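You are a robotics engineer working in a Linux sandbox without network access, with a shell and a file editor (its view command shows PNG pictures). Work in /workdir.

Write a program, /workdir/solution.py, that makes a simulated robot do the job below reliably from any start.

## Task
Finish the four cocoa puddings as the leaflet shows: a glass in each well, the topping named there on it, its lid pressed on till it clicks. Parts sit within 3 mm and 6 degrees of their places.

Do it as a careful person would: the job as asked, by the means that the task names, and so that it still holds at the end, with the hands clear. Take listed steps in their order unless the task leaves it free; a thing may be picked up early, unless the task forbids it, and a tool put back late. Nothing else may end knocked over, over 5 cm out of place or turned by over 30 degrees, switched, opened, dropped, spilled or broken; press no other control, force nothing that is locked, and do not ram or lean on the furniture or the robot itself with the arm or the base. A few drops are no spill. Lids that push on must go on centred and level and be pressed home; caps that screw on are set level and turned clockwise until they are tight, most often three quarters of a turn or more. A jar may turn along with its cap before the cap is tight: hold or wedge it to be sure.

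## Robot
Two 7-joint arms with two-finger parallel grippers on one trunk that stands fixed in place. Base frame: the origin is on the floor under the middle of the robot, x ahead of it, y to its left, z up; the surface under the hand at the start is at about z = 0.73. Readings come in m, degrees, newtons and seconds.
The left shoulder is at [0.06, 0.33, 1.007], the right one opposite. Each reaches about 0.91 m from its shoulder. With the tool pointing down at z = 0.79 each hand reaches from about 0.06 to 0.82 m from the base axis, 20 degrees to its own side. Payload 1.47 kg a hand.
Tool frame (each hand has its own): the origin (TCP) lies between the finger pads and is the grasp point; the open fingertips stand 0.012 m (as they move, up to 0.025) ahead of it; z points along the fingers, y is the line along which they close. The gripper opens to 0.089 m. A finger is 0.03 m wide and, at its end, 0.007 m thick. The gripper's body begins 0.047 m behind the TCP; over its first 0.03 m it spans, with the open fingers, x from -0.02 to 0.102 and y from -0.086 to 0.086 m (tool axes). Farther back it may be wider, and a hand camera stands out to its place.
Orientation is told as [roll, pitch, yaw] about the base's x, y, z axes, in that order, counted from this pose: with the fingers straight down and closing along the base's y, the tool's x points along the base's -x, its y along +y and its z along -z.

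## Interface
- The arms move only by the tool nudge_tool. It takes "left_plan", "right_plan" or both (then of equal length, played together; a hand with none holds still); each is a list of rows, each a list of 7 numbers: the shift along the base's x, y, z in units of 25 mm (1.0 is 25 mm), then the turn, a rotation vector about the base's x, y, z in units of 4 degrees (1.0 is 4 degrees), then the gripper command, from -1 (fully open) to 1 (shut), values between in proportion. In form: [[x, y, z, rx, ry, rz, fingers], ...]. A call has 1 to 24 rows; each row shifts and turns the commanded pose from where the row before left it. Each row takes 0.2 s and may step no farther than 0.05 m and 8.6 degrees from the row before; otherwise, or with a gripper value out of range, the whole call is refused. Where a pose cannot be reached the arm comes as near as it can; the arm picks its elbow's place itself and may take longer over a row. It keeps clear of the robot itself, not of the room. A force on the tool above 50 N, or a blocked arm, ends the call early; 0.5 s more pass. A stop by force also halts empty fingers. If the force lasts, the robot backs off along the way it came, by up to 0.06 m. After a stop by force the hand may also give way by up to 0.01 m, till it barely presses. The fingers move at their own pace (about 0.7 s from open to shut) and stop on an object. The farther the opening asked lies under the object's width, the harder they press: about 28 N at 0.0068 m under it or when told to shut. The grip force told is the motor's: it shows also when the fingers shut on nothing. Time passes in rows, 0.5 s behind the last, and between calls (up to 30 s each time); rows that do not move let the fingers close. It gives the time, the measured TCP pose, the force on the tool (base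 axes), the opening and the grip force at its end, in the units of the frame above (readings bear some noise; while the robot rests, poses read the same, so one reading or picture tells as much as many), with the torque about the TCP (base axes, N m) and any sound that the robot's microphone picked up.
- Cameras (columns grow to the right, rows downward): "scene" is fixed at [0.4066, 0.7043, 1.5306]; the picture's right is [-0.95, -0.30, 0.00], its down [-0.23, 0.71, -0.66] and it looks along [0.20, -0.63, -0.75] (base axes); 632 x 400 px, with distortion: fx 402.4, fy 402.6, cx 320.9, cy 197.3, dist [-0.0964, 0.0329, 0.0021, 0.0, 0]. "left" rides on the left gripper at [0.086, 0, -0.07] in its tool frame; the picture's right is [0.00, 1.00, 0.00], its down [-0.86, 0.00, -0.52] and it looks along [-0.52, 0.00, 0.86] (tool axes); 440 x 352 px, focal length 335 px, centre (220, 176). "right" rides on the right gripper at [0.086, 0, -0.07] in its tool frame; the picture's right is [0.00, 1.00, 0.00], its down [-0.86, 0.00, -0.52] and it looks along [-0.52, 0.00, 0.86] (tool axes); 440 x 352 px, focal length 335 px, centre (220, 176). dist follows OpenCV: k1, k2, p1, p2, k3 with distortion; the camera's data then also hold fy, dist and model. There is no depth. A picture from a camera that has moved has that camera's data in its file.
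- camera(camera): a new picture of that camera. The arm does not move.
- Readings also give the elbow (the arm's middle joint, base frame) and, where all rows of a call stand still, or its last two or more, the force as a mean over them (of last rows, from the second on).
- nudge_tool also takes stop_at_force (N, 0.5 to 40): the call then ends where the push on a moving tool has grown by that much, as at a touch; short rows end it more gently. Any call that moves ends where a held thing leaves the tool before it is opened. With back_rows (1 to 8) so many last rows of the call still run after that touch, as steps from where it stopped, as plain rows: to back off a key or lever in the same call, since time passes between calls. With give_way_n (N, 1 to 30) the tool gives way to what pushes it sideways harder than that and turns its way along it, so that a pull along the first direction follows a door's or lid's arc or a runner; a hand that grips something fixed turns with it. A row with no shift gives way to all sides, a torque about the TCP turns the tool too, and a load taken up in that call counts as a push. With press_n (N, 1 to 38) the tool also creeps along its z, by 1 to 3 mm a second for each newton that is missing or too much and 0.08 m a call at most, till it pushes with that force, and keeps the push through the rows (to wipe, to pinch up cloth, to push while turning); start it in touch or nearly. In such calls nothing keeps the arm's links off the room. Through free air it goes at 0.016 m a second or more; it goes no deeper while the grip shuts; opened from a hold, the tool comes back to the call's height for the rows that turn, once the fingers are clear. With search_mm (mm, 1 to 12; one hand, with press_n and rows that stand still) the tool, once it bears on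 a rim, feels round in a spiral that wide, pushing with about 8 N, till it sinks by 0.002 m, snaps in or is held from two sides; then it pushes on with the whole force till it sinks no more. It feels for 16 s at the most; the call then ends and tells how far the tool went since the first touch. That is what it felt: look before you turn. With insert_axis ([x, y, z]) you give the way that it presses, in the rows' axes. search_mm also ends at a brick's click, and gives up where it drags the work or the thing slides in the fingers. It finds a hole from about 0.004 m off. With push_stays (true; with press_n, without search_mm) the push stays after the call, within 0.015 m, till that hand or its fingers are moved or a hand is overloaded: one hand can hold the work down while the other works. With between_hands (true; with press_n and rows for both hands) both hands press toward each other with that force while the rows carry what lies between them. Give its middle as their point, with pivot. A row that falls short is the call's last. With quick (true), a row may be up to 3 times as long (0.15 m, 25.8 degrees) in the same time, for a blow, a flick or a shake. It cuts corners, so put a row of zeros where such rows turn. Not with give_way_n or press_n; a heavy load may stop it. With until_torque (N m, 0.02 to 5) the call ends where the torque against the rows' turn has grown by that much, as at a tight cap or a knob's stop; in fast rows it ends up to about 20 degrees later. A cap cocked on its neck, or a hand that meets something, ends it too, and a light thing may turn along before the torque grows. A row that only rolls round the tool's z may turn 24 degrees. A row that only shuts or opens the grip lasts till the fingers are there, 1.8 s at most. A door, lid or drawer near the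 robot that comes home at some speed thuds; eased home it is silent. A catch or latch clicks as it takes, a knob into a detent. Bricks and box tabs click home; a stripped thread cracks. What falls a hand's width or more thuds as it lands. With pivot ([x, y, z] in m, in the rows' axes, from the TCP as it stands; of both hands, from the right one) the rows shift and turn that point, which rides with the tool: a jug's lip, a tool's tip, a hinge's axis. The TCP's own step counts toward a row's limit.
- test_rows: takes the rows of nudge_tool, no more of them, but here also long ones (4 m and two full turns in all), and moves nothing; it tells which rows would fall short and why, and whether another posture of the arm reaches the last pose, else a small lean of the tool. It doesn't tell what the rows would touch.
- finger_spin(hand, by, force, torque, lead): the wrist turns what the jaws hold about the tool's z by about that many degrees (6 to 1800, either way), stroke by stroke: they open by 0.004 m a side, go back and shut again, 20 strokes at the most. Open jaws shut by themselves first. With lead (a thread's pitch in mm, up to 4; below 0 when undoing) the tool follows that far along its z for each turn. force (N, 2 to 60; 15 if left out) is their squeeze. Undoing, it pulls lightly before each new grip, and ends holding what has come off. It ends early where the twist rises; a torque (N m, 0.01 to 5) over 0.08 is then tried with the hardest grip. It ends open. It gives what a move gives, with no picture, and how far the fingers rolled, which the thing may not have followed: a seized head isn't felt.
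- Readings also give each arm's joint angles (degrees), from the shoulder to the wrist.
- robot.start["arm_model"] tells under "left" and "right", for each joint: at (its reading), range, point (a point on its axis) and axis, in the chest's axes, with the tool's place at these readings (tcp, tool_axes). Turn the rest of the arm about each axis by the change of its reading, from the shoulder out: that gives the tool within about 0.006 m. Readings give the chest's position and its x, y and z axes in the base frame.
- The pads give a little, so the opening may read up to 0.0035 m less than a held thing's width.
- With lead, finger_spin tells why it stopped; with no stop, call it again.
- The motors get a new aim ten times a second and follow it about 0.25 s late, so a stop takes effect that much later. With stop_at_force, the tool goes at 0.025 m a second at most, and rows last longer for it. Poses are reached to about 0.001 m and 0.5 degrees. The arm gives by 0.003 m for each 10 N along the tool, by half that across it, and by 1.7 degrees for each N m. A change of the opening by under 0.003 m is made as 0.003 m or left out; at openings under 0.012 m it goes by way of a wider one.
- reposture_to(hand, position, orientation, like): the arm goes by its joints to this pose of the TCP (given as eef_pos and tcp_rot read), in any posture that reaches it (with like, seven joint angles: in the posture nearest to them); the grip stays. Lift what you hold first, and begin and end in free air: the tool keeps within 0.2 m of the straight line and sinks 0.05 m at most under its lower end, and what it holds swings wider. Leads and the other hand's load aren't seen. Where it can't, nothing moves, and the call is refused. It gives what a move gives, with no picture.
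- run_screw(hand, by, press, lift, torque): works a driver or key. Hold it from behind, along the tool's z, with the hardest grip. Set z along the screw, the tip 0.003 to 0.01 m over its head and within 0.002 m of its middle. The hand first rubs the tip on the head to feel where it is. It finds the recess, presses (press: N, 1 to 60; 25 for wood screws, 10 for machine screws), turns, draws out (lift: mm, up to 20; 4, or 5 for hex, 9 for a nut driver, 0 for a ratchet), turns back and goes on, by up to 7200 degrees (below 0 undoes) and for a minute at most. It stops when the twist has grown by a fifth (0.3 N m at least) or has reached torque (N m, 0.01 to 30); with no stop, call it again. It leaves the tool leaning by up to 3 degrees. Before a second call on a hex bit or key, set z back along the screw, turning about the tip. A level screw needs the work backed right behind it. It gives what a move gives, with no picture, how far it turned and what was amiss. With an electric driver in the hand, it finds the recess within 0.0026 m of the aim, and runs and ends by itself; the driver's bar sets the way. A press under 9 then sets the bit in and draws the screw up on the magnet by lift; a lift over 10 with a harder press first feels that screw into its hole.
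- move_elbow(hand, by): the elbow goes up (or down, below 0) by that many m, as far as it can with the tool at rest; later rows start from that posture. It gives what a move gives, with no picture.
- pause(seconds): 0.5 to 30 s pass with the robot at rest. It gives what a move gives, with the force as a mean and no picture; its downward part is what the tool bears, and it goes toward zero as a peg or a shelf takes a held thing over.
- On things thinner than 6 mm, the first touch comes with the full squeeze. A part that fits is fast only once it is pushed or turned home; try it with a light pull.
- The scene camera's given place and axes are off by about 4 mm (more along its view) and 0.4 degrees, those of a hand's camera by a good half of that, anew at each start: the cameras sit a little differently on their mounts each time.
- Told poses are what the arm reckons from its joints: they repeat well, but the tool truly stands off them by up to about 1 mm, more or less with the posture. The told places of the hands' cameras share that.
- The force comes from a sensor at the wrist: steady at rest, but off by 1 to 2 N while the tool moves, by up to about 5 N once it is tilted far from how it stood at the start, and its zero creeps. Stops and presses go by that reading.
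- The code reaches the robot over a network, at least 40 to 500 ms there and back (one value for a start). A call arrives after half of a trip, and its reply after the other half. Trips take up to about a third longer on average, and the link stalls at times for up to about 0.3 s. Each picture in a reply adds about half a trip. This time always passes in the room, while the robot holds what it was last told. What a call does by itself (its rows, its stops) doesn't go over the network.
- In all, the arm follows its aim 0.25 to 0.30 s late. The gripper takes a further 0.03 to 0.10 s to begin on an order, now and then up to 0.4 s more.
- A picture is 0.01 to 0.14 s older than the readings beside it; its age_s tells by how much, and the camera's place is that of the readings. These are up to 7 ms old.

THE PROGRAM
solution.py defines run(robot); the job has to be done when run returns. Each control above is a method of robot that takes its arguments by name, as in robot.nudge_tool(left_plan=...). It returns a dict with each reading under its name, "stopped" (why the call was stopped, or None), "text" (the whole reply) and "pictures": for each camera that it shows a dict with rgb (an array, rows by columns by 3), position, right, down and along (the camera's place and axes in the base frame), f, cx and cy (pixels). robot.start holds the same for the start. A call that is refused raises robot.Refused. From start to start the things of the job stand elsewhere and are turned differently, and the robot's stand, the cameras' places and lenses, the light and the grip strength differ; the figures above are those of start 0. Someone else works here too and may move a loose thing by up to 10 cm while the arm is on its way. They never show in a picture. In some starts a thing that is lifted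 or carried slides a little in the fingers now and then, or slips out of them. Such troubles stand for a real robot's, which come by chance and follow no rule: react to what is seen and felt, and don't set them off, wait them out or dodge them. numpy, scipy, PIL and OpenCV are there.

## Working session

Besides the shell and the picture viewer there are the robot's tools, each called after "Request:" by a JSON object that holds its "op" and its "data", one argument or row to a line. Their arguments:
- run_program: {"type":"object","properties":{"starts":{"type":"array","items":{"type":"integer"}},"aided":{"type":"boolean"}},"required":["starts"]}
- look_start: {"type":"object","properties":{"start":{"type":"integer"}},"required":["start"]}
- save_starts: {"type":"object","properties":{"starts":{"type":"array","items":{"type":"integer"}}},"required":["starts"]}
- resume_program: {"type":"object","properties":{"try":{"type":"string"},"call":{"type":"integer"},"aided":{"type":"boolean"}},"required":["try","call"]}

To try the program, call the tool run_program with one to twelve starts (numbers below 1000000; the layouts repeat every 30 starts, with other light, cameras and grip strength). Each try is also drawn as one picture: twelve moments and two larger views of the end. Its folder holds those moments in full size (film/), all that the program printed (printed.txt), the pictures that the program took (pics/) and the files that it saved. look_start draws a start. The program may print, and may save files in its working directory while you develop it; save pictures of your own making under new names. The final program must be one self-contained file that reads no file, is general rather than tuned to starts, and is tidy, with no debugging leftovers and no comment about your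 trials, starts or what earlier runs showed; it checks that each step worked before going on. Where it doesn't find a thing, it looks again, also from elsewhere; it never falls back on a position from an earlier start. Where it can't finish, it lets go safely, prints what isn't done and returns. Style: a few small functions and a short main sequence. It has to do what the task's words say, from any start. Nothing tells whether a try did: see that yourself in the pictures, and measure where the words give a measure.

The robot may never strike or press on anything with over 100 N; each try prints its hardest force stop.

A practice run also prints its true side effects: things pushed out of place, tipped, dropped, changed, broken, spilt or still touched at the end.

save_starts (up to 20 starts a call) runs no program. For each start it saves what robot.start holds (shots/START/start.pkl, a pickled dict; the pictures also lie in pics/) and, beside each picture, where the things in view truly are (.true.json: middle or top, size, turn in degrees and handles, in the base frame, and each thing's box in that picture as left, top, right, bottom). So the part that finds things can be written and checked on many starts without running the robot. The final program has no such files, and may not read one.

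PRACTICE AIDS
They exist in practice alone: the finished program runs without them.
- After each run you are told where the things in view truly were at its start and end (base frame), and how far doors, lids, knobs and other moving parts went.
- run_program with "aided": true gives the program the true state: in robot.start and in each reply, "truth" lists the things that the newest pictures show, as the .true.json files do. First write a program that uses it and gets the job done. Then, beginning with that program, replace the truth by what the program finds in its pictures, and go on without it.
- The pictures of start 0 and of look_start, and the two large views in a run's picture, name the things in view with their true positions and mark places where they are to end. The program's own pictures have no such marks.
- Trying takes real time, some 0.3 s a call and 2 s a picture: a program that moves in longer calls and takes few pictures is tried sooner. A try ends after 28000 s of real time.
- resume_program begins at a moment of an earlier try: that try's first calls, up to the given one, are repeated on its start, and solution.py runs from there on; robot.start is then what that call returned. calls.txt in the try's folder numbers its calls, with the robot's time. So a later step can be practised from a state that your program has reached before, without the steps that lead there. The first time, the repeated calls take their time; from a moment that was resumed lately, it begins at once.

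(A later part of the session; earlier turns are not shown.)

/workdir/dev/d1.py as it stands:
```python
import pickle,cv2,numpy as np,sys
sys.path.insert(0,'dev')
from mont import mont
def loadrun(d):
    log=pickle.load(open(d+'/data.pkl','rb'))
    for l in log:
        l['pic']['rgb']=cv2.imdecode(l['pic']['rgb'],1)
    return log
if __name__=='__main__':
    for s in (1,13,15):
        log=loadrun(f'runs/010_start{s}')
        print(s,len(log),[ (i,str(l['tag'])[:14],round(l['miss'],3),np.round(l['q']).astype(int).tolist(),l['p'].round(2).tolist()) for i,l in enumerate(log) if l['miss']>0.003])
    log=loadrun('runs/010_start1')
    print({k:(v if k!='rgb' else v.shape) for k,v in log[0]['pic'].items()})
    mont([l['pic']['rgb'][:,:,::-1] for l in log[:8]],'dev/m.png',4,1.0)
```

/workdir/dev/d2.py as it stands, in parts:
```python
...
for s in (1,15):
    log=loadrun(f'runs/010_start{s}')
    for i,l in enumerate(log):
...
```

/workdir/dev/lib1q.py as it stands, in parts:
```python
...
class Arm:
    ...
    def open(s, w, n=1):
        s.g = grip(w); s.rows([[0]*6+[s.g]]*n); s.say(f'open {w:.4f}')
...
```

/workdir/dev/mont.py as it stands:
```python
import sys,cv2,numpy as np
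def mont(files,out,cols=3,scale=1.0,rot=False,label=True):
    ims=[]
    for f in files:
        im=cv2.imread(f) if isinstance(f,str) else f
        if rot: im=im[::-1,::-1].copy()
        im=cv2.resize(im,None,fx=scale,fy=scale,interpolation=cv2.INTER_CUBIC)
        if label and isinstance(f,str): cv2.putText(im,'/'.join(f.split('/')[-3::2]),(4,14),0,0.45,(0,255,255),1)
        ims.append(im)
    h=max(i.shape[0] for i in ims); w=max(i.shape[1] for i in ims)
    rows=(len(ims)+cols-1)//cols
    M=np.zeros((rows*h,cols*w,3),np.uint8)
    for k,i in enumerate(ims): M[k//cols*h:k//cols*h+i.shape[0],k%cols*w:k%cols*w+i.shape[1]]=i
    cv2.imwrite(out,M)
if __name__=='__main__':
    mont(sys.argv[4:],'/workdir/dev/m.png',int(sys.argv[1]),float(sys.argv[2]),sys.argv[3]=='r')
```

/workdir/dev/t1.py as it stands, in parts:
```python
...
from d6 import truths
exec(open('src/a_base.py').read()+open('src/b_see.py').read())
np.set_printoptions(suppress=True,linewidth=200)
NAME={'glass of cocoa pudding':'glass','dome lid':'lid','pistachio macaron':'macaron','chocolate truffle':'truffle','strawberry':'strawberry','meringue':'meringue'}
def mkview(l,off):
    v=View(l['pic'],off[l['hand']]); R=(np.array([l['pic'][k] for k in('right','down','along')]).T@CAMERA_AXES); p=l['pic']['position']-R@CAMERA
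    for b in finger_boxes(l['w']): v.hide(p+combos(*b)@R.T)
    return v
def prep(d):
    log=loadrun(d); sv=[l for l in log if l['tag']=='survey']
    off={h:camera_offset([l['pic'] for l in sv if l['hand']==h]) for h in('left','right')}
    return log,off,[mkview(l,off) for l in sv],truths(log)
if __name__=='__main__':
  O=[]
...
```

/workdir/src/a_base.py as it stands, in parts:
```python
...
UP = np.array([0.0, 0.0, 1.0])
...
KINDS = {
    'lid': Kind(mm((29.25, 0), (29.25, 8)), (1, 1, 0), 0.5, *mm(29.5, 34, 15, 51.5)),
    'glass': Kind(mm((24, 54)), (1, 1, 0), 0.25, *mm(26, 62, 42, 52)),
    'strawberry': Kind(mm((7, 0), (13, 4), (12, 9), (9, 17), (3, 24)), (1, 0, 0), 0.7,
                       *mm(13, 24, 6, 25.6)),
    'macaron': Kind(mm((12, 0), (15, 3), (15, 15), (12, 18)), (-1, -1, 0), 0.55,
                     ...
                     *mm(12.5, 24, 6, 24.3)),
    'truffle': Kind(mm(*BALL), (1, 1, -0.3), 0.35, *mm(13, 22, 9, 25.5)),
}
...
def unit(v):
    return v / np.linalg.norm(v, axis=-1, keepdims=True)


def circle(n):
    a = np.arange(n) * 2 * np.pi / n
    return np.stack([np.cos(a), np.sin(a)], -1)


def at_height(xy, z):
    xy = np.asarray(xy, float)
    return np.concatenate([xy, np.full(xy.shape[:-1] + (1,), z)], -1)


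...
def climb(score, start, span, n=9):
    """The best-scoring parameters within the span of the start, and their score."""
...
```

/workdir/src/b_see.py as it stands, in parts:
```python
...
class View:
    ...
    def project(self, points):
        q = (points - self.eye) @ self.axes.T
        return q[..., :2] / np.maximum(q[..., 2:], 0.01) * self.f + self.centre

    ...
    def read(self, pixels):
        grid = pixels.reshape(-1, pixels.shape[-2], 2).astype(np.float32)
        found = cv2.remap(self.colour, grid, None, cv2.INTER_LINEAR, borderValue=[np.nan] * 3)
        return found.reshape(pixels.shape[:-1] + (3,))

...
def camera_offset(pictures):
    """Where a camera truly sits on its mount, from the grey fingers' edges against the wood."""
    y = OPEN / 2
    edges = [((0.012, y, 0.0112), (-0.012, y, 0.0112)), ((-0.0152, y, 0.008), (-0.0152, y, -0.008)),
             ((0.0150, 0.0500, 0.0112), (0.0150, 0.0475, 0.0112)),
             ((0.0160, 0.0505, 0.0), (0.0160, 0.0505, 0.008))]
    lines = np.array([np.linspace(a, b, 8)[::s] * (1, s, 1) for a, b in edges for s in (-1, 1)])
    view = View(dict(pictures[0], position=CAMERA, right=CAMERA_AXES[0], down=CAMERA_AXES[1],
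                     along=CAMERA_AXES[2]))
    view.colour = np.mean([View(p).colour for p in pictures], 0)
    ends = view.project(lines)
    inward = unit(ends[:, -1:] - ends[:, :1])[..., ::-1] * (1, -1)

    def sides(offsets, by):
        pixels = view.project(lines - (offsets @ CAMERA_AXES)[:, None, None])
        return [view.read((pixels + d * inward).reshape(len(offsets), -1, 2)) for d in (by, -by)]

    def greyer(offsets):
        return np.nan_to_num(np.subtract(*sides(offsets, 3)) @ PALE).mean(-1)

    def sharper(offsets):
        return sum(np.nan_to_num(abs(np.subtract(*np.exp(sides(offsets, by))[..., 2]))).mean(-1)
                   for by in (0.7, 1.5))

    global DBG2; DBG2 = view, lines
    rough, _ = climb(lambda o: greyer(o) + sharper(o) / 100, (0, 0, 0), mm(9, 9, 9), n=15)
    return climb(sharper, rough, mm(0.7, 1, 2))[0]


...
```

View /workdir/dev/m.png

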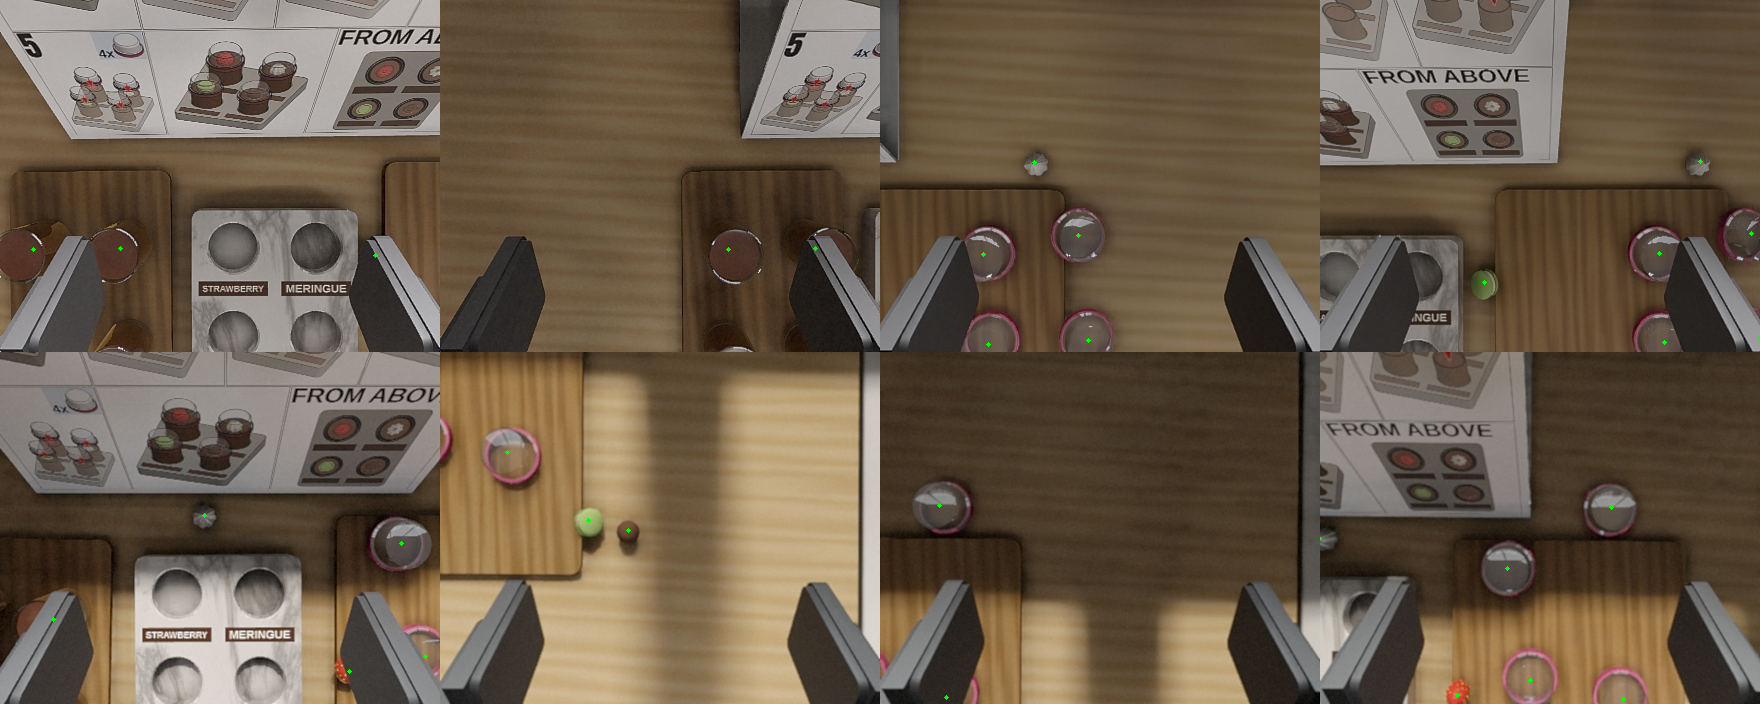

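```bash
cd /workdir && sed -i "s/(1, 1, -0.3), 0.35/(1, 1, -0.1), 0.27/" src/a_base.py && cat > src/c_fit.py <<'EOF'


# ---------------------------------------------------------------- measuring a thing

class Thing:
    """A round thing: the middle of its foot and the axis that points to its top."""

    def __init__(self, name, foot, axis=UP):
        self.name, self.kind, self.foot, self.axis = name, KINDS[name], np.array(foot, float), axis

    @property
    def lean(self):
        return np.degrees(np.arccos(np.clip(self.axis[2], -1, 1)))

    def at(self, height):
        return self.foot + height * self.axis

    def hull(self, shape=None):
        side = unit(np.cross(self.axis, (0.6, 0.8, 0.013)))
        ring = circle(24) @ [side, np.cross(self.axis, side)]
        return np.vstack([self.at(z) + r * ring for r, z in (self.kind.shape if shape is None else shape)])


def closed_path(strength):
    """The strongest smooth path round a table of rays by steps along them."""
    rays, steps = strength.shape
    jump = 0.03 * np.subtract.outer(np.arange(steps), np.arange(steps)) ** 2
    total, before = np.zeros(steps), []
    for row in np.vstack([strength] * 2):
        options = total - jump
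        before.append(options.argmax(1))
        total = options.max(1) + row
    path = [total.argmax()]
    for choice in before[:0:-1]:
        path.append(choice[path[-1]])
    return np.roll(path[::-1][rays // 2:rays // 2 + rays], rays // 2)


def outline(view, thing, leeway):
    """Outward normals of planes through the camera that graze the thing's coloured part."""
    kind, ways = thing.kind, circle(72)
    expected = view.project(thing.hull())
    middle = (expected.min(0) + expected.max(0)) / 2
    extent = ((expected - middle) @ ways.T).max(0)
    radii = (extent[:, None] / np.maximum(ways @ ways.T, 1e-6)).min(0)
    scale = view.f / np.linalg.norm(thing.at(kind.waist) - view.eye)
    offsets = np.arange(-leeway * scale - 4, leeway * scale + 4, 0.5)
    pixels = middle + np.maximum(radii[:, None] + offsets, 0)[..., None] * ways[:, None]
    colours = view.read(pixels)
    if thing.name in ('lid', 'glass'):
        inside = colours @ kind.tint / (2 * kind.contrast)
    else:
        own = np.nanmedian(view.read(middle + 0.45 * radii[:, None] * ways), 0)
        inside = np.exp(-np.sum(((colours - own) * (1, 1, 0.3)) ** 2, -1) / (0.75 * kind.contrast) ** 2)
    steps = sum(inside[:, 6 - d:-6 - d] - np.roll(inside, -d, 1)[:, 6:-6] for d in (2, 5)) / 2
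    steps = 0.6 * np.tanh(steps / 0.6)
    path = closed_path(np.nan_to_num(steps))
    rays = np.arange(len(ways))
    near = np.clip(path[:, None] + np.arange(-2, 3), 0, steps.shape[1] - 1)
    clear = (steps[rays, path] > 0.12) & np.isfinite(steps[rays[:, None], near]).all(1)
    path = (np.roll(path, 1) + 2 * path + np.roll(path, -1)) / 4
    points = middle + (radii + offsets[6] + 0.5 * path)[:, None] * ways
    touch = (points @ ways[::2].T).argmax(0)
    usable = (clear & np.roll(clear, 1) & np.roll(clear, -1))[touch]
    ends = view.rays(points[touch]), view.rays(points[touch] + ways[::2, ::-1] * (1, -1))
    global DBG3; DBG3 = points, clear
    return unit(np.cross(*ends))[usable]


def fit_pose(name, normals, eyes, axes, prior, spread):
    """For each trial axis, the foot that best fits these grazing planes, and the misfit."""
    radii, heights = KINDS[name].shape.T
    along = (axes @ normals.T)[..., None]
    reach = (radii * np.sqrt(np.maximum(1 - along ** 2, 0)) + heights * along).max(-1)
    wanted = (np.sum(normals * (eyes - prior), -1) - reach) / 0.0004
    rows = np.c_[normals / 0.0004, np.ones(len(normals))]
    stiffness, weights = np.diag(np.r_[1 / np.square(spread), 1] * 4), np.ones_like(wanted)
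    for _ in range(6):
        fit = np.linalg.solve(np.einsum('aj,jk,jl->akl', weights, rows, rows) + stiffness,
                              ((weights * wanted) @ rows)[..., None])[..., 0]
        errors = fit @ rows.T - wanted
        weights = 1 / (1 + errors ** 2)
    misfit = np.log1p(errors ** 2).sum(-1) + fit ** 2 @ np.diag(stiffness)
    global DBG4; DBG4 = fit
    return prior + fit[:, :3], misfit / len(normals)


def leaned(leans):
    """Axes for leans given as (toward x, toward y) in degrees."""
    leans = np.asarray(leans, float)
    return Rotation.from_rotvec(at_height(leans[..., ::-1] * (-1, 1), 0), degrees=True).apply(UP)
EOF
cat > dev/t6.py <<'EOF'
import sys; sys.path.insert(0,'dev')
from t1 import *
exec(open('src/c_fit.py').read())
from mont import mont
ims=[]
def draw(l,v,th,size=110):
    pts,clear=DBG3; c=pts.mean(0).round().astype(int); r=int(np.abs(pts-c).max()*1.3)
    im=cv2.copyMakeBorder((255*(l['pic']['rgb']/255.)**0.7).astype(np.uint8),300,300,300,300,0)[c[1]+300-r:c[1]+300+r,c[0]+300-r:c[0]+300+r]
    k=2*size/(2*r); im=cv2.resize(im,(2*size,2*size),interpolation=cv2.INTER_CUBIC)
    for p,ok in zip(pts,clear): cv2.circle(im,tuple(((p+0.5-c+r)*k).round().astype(int)),1,(0,255,0) if ok else (255,0,0),-1)
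    ims.append(im[:,:,::-1].copy())
if __name__=='__main__':
  rng=np.random.default_rng(0)
  for s in (1,13,15):
    log,off,V,T=prep(f'runs/010_start{s}')
    for t in T:
        if t['name'] not in NAME: continue
        L=[l for l in log if l['tag']!='survey' and l['tag'][0]==t['name'] and np.linalg.norm(np.subtract(l['tag'][1],t['centre']))<0.005]
        if not L: continue
        name=NAME[t['name']]; h=KINDS[name].height; th=Thing(name,np.array(t['centre'])-[0,0,h/2]+rng.normal(0,0.002,3)); views=[mkview(l,off) for l in L]
        for it,lee in enumerate((0.007,0.003)):
            N=[];E=[]
            for l,v in zip(L,views):
                n=outline(v,th,lee); N.append(n); E.append(np.tile(v.eye,(len(n),1)))
                if it==1 and name in sys.argv[1:]: draw(l,v,th)
            N=np.vstack(N);E=np.vstack(E); f=lambda ax: fit_pose(name,N,E,ax,th.foot,(0.02,)*3)
            span={'glass':0,'lid':20,'macaron':80}.get(name,170)
            lean,m=climb(lambda x:-f(leaned(x))[1],(0,0),(span,span),n=21); ax=leaned(lean)
            fu,mu=f(UP[None]); gu=DBG4[0,3]
            th=Thing(name,f(ax[None])[0][0],ax)
        print(s,f"{name:10s} n{len(N):3d} true T{t['tilt']:3.0f} est {th.lean:4.0f} err {((th.at(h/2)-t['centre'])*1000).round(1)} mis {-m:.2f} g{DBG4[0,3]*0.4:.2f} | up {((fu[0]+[0,0,h/2]-t['centre'])*1000).round(1)} {mu[0]:.2f}")
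  mont(ims,'dev/m.png',8,1.0)
EOF
python3 dev/t6.py truffle meringue strawberry macaron
```

```text
1 glass      n 27 true T  0 est    0 err [-2.  -0.9  5.3] mis 0.70 g-0.01 | up [-2.  -0.9  5.3] 0.70
1 strawberry n139 true T  0 est  144 err [  1.1   2.1 -10. ] mis 1.11 g-0.58 | up [-0.1  0.1 -1.6] 1.29
1 glass      n 34 true T  0 est    0 err [-1.5 -0.1  1.7] mis 0.20 g-0.01 | up [-1.5 -0.1  1.7] 0.20
1 meringue   n144 true T  0 est   17 err [-3.1 -0.4 -0.2] mis 0.70 g0.76 | up [-0.6 -0.4 -0.4] 0.83
1 glass      n 27 true T  0 est    0 err [-2.8 -0.8 11.6] mis 0.60 g-0.02 | up [-2.8 -0.8 11.6] 0.60
1 macaron    n144 true T 34 est   32 err [-0.1 -0.6 -0.4] mis 0.86 g0.05 | up [-0.2 -0.7 -0.2] 1.26
1 glass      n 28 true T  0 est    0 err [-1.6  0.4  4.9] mis 0.67 g-0.02 | up [-1.6  0.4  4.9] 0.67
1 truffle    n139 true T  0 est   60 err [ 1.3 -0.6 -5. ] mis 0.95 g0.16 | up [-0.1 -0.5 -4.2] 1.03
1 lid        n 72 true T  0 est    3 err [-0.6 -0.5  0.9] mis 0.35 g0.60 | up [-0.4 -1.4  0.7] 0.46
1 lid        n 71 true T  0 est    3 err [-1.2  0.3  1. ] mis 0.58 g0.52 | up [-0.9 -0.4  0.9] 0.64
1 lid        n 72 true T  0 est    5 err [-0.8  0.7  0.5] mis 0.48 g0.57 | up [-0.3 -0.4  0.4] 0.62
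1 lid        n 72 true T  0 est    5 err [-0.2  1.  -0. ] mis 0.40 g0.42 | up [-0.1 -0.2 -0.2] 0.56
13 glass      n 34 true T  0 est    0 err [-2.3  0.2  5.8] mis 0.54 g-0.02 | up [-2.3  0.2  5.8] 0.54
13 strawberry n144 true T  0 est    4 err [0.2 0.5 1.1] mis 0.71 g-0.53 | up [-0.   0.2  1. ] 0.75
13 glass      n 35 true T  0 est    0 err [-1.9 -0.2  3.7] mis 0.39 g-0.02 | up [-1.9 -0.2  3.7] 0.39
13 meringue   n129 true T122 est  129 err [ 0.  -1.1 -1.8] mis 0.75 g1.00 | up [ 0.1 -5.7  8.7] 1.20
13 glass      n 33 true T  0 est    0 err [-2.1 -1.   3.5] mis 0.68 g-0.01 | up [-2.1 -1.   3.5] 0.68
13 macaron    n144 true T 40 est   41 err [ 0.2 -0.3 -1. ] mis 0.33 g0.09 | up [ 0.5 -0.4 -1.5] 0.94
13 glass      n 33 true T  0 est    0 err [-2.6 -0.7  5.1] mis 0.37 g-0.02 | up [-2.6 -0.7  5.1] 0.37
13 truffle    n143 true T  0 est   77 err [ 3.3 -0.4 -0. ] mis 0.80 g-1.18 | up [ 1.6 -0.2  1.5] 1.06
13 lid        n 72 true T  0 est   14 err [-3.7 -3.3  4.4] mis 0.07 g-0.07 | up [-1.  -1.5  4.8] 0.08
13 lid        n 72 true T  0 est    2 err [-1.2  0.3  4.6] mis 0.11 g0.00 | up [-0.8  0.2  4.8] 0.13
13 lid        n 51 true T  0 est    4 err [-1.9 -1.   4.8] mis 0.11 g-0.01 | up [-1.9 -1.7  3.7] 0.27
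13 lid        n 72 true T  0 est    3 err [-0.7  0.5  4.8] mis 0.08 g-0.00 | up [-1.1  1.   3.8] 0.20
15 glass      n 36 true T  0 est    0 err [-0.8  1.9  5.9] mis 0.12 g-0.01 | up [-0.8  1.9  5.9] 0.12
15 strawberry n138 true T  0 est  156 err [ -0.   -0.3 -11.8] mis 1.03 g-0.14 | up [-2.1  0.7 -0.9] 1.05
15 glass      n 36 true T  0 est    0 err [-1.2  3.4  7.8] mis 0.39 g-0.02 | up [-1.2  3.4  7.8] 0.39
15 meringue   n144 true T  0 est   17 err [-2.8 -2.7 -1.7] mis 0.95 g1.04 | up [-0.8 -1.6 -1.3] 1.27
15 glass      n 35 true T  0 est    0 err [-0.7  2.3  6.8] mis 0.07 g-0.01 | up [-0.7  2.3  6.8] 0.07
15 macaron    n144 true T  0 est    7 err [-2.9 -0.4 -0.3] mis 0.76 g0.01 | up [-2.8 -0.6 -0.6] 0.83
15 glass      n 36 true T  0 est    0 err [-1.3  3.8  8.2] mis 0.63 g-0.02 | up [-1.3  3.8  8.2] 0.63
15 truffle    n136 true T142 est  105 err [ 1.2 -0.5 -1. ] mis 1.23 g-0.20 | up [1.1 1.  1.2] 1.35
15 lid        n 69 true T  0 est    5 err [-3.3 -0.   0.6] mis 0.62 g0.51 | up [-2.9 -1.1  0.1] 0.79
15 lid        n 70 true T  0 est    4 err [-2.6  0.8  0.9] mis 0.37 g0.52 | up [-2.6 -0.2  0.7] 0.55
15 lid        n 70 true T  0 est    5 err [-1.2  0.3 -1. ] mis 0.53 g0.87 | up [-1.4 -0.7 -0.7] 0.71
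15 lid        n 70 true T 10 est    6 err [-1.3  1.4 -1.4] mis 0.27 g0.58 | up [-1.9  2.6 -1.3] 0.47
```

View /workdir/dev/m.png

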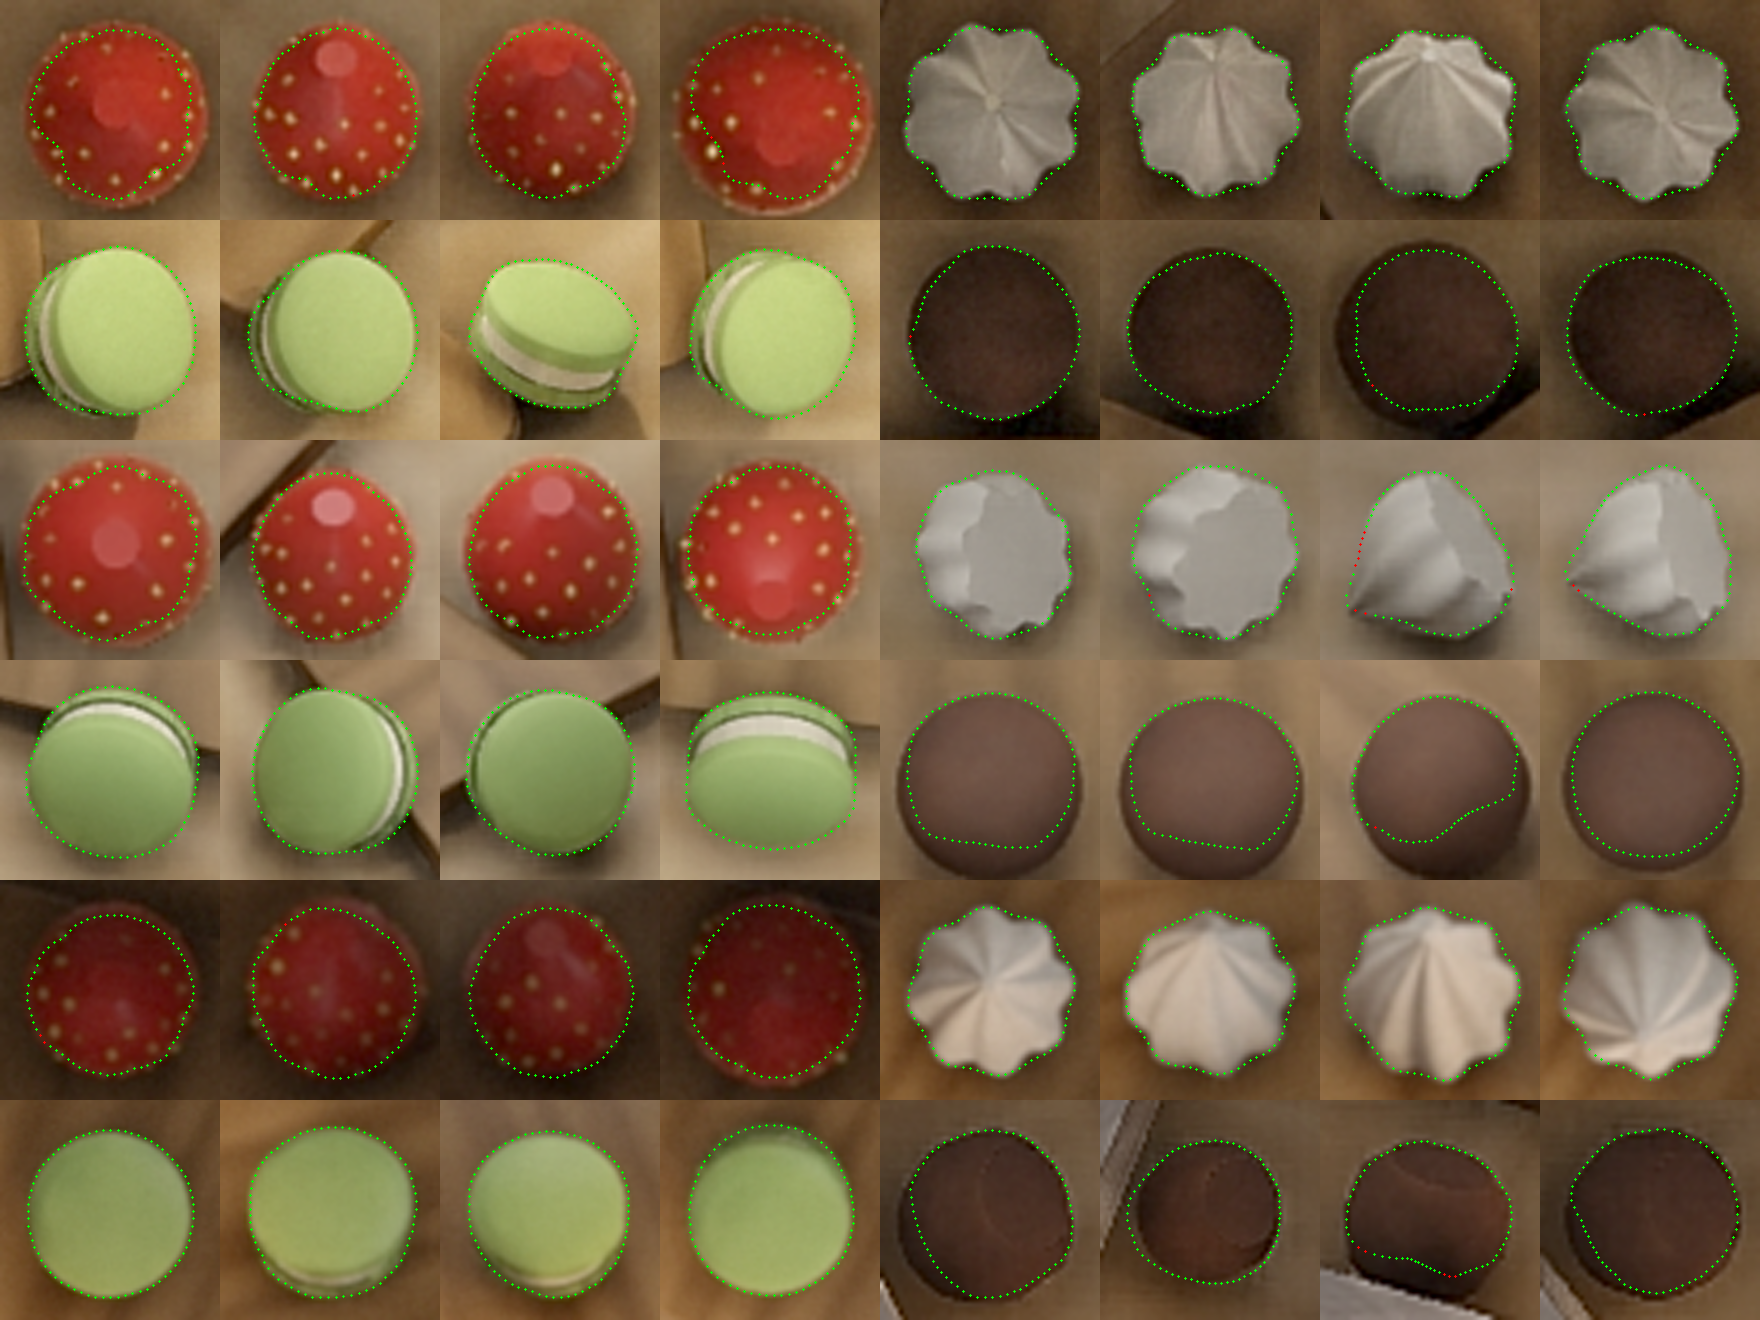

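```bash
cd /workdir && python3 - <<'EOF'
s=open('src/c_fit.py').read()
a=s.index("    if thing.name in ('lid', 'glass'):"); b=s.index("    path = closed_path")
s=s[:a]+'''    tint = colours @ kind.tint / kind.contrast
    light = np.exp(colours * (1, 1, 0) + colours[..., 2:])
    light /= np.nanmean(light, (1, 2), keepdims=True)
    tinted = np.tanh((tint[:, 1:-11] + tint[:, 3:-9] - tint[:, 9:-3] - tint[:, 11:-1]) / 2)
    sharp = np.linalg.norm(light[:, 5:-7] - light[:, 7:-5], axis=-1)
    steps = 0.4 * tinted + 0.4 * np.tanh(sharp / 0.5) * (1 + tinted)
'''+s[b:]
a=s.index("def fit_pose"); b=s.index("def leaned")
s=s[:a]+'''def fit_pose(name, sights, axes, prior, spread):
    """For each trial axis: the foot that fits the sights best, that foot as the last sight has it,
    and the misfit. A sight is a camera's place and its grazing planes; each may be a little off."""
    normals = np.vstack([planes for _, planes in sights])
    which = np.concatenate([[i] * len(planes) for i, (_, planes) in enumerate(sights)]).astype(int)
    eyes = np.array([eye for eye, _ in sights])[which]
    radii, heights = KINDS[name].shape.T
    along = (axes @ normals.T)[..., None]
    reach = (radii * np.sqrt(np.maximum(1 - along ** 2, 0)) + heights * along).max(-1)
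    wanted = (np.sum(normals * (eyes - prior), -1) - reach) / EDGE_NOISE
    shifts = [normals * (which == i)[:, None] * 0.0006 for i in range(len(sights))]
    rows = np.hstack([normals * spread, np.full((len(normals), 1), 0.0001), *shifts]) / EDGE_NOISE
    weights = np.ones_like(wanted)
    for _ in range(6):
        weighted = weights[:, None] * rows.T
        fit = np.linalg.solve(weighted @ rows + np.eye(rows.shape[1]), weighted @ wanted[..., None])[..., 0]
        errors = fit @ rows.T - wanted
        weights = 1 / (1 + errors ** 2)
    feet = prior + fit[:, :3] * spread
    global DBG4; DBG4 = fit
    return feet, feet + fit[:, -3:] * 0.0006, (np.log1p(errors ** 2).sum(-1) + (fit ** 2).sum(-1)) / len(normals)


'''+s[b:]
s=s.replace("class Thing:","EDGE_NOISE = 0.0005\n\n\nclass Thing:")
open('src/c_fit.py','w').write(s)
s=open('dev/t6.py').read()
s=s.replace("N.append(n); E.append(np.tile(v.eye,(len(n),1)))","N.append((v.eye,n))").replace("N=np.vstack(N);E=np.vstack(E); f=lambda ax: fit_pose(name,N,E,ax,th.foot,(0.02,)*3)","f=lambda ax: fit_pose(name,N,ax,th.foot,mm(20,20,20))[::2]").replace("n{len(N):3d}","n{sum(len(x[1]) for x in N):3d}").replace("DBG4[0,3]*0.4","DBG4[0,3]*0.1")
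open('dev/t6.py','w').write(s)
s=open('src/b_see.py').read()
s=s.replace("return climb(sharper, rough, mm(0.7, 1, 2))[0]","return climb(sharper, rough, mm(0.7, 1, 2))[0] - mm(0, 0.6, 1.2)")
open('src/b_see.py','w').write(s)
EOF
python3 dev/t6.py truffle meringue strawberry macaron
```

```text
1 glass      n 36 true T  0 est    0 err [-0.3 -1.   5.5] mis 0.22 g-0.00 | up [-0.3 -1.   5.5] 0.22
1 strawberry n144 true T  0 est    2 err [-0.2 -0.3  1.1] mis 0.33 g0.20 | up [-0.3 -0.5  1.2] 0.33
1 glass      n 36 true T  0 est    0 err [-1.  -0.8  7.2] mis 0.53 g-0.00 | up [-1.  -0.8  7.2] 0.53
1 meringue   n144 true T  0 est  168 err [  0.9  -0.2 -11.5] mis 0.42 g0.36 | up [-0.6 -0.3  3.7] 0.51
1 glass      n 33 true T  0 est    0 err [-1.  -0.4  7.4] mis 0.43 g-0.00 | up [-1.  -0.4  7.4] 0.43
1 macaron    n142 true T 34 est   35 err [ 0.3 -0.5 -1.1] mis 0.12 g-0.01 | up [ 0.2 -0.4 -0.8] 0.77
1 glass      n 35 true T  0 est    0 err [-1.   0.2  3.9] mis 0.42 g-0.00 | up [-1.   0.2  3.9] 0.42
1 truffle    n138 true T  0 est  128 err [-1.   1.2  0.3] mis 1.03 g0.21 | up [-1.5 -0.1  2.9] 1.06
1 lid        n 72 true T  0 est    0 err [-0.2 -1.5  2.4] mis 0.07 g0.03 | up [-0.2 -1.5  2.4] 0.07
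1 lid        n 72 true T  0 est    1 err [-0.5 -0.5  2.3] mis 0.10 g0.03 | up [-0.6 -0.4  2.4] 0.10
1 lid        n 72 true T  0 est    2 err [-0.2 -0.3  2.8] mis 0.10 g0.04 | up [-0.  -0.7  2.7] 0.11
1 lid        n 72 true T  0 est    2 err [-0.2 -0.9  1.3] mis 0.13 g0.02 | up [ 0.1 -0.5  1.6] 0.16
13 glass      n 36 true T  0 est    0 err [-1.  -0.3  6.7] mis 0.75 g-0.01 | up [-1.  -0.3  6.7] 0.75
13 strawberry n144 true T  0 est    4 err [ 0.5 -0.4  2.1] mis 0.30 g0.11 | up [ 0.5 -0.   2.1] 0.32
13 glass      n 36 true T  0 est    0 err [-0.8 -0.9  4.7] mis 0.28 g-0.00 | up [-0.8 -0.9  4.7] 0.28
13 meringue   n133 true T122 est  135 err [ 0.1 -1.4  0.7] mis 0.47 g0.37 | up [ 0.1 -5.5 11. ] 0.87
13 glass      n 36 true T  0 est    0 err [-0.9 -1.2  6. ] mis 0.77 g-0.01 | up [-0.9 -1.2  6. ] 0.77
13 macaron    n144 true T 40 est   42 err [ 0.7 -0.3 -0.6] mis 0.16 g-0.05 | up [ 0.9 -0.3 -0.6] 0.70
13 glass      n 34 true T  0 est    0 err [-0.8 -1.4  6.1] mis 0.60 g-0.00 | up [-0.8 -1.4  6.1] 0.60
13 truffle    n144 true T  0 est   50 err [-0.4 -1.3  0.2] mis 0.12 g0.13 | up [ 0.4 -0.2  0.8] 0.13
13 lid        n 72 true T  0 est    2 err [ 0.3 -0.5  2.6] mis 0.08 g-0.00 | up [ 0.3 -1.   2.3] 0.09
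13 lid        n 72 true T  0 est   19 err [-1.3  3.7  1.9] mis 0.10 g-0.00 | up [ 0.4 -0.4  3. ] 0.14
13 lid        n 51 true T  0 est    5 err [ 0.6 -1.8  1.5] mis 0.22 g-0.00 | up [-0.2 -0.9  1.8] 0.27
13 lid        n 72 true T  0 est    4 err [ 1.2 -0.7  2.6] mis 0.11 g-0.00 | up [ 0.8 -0.3  1. ] 0.23
15 glass      n 36 true T  0 est    0 err [-0.7  2.   3.1] mis 0.29 g-0.00 | up [-0.7  2.   3.1] 0.29
15 strawberry n144 true T  0 est    1 err [-1.3  1.1  2.6] mis 0.30 g0.34 | up [-1.2  1.   2.6] 0.30
15 glass      n 36 true T  0 est    0 err [0.3 3.  5.1] mis 0.33 g-0.00 | up [0.3 3.  5.1] 0.33
15 meringue   n144 true T  0 est    9 err [-1.7 -2.2  2. ] mis 0.63 g0.52 | up [-1.1 -1.2  2. ] 0.66
15 glass      n 36 true T  0 est    0 err [-1.4  1.4 13.6] mis 0.79 g-0.01 | up [-1.4  1.4 13.6] 0.79
15 macaron    n144 true T  0 est    5 err [-2.4 -0.2 -0.8] mis 0.15 g0.07 | up [-2.4 -0.2 -0.8] 0.16
15 glass      n 36 true T  0 est    0 err [-0.3  3.3  7.7] mis 0.77 g-0.01 | up [-0.3  3.3  7.7] 0.77
15 truffle    n144 true T142 est   53 err [1.1 0.3 2.7] mis 0.29 g0.25 | up [1.2 1.7 3.5] 0.35
15 lid        n 72 true T  0 est    6 err [-2.2  0.4  2.5] mis 0.08 g0.01 | up [-2.4 -0.7  1.4] 0.29
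15 lid        n 72 true T  0 est    5 err [-1.8  1.2  2.7] mis 0.11 g0.01 | up [-2.   0.2  1.4] 0.32
15 lid        n 72 true T  0 est    5 err [-1.   0.4  2.9] mis 0.20 g0.04 | up [-1.2 -0.7  1.7] 0.37
15 lid        n 72 true T 10 est    6 err [-1.1  1.1  1.5] mis 0.20 g0.02 | up [-1.8  2.3  2. ] 0.29
```

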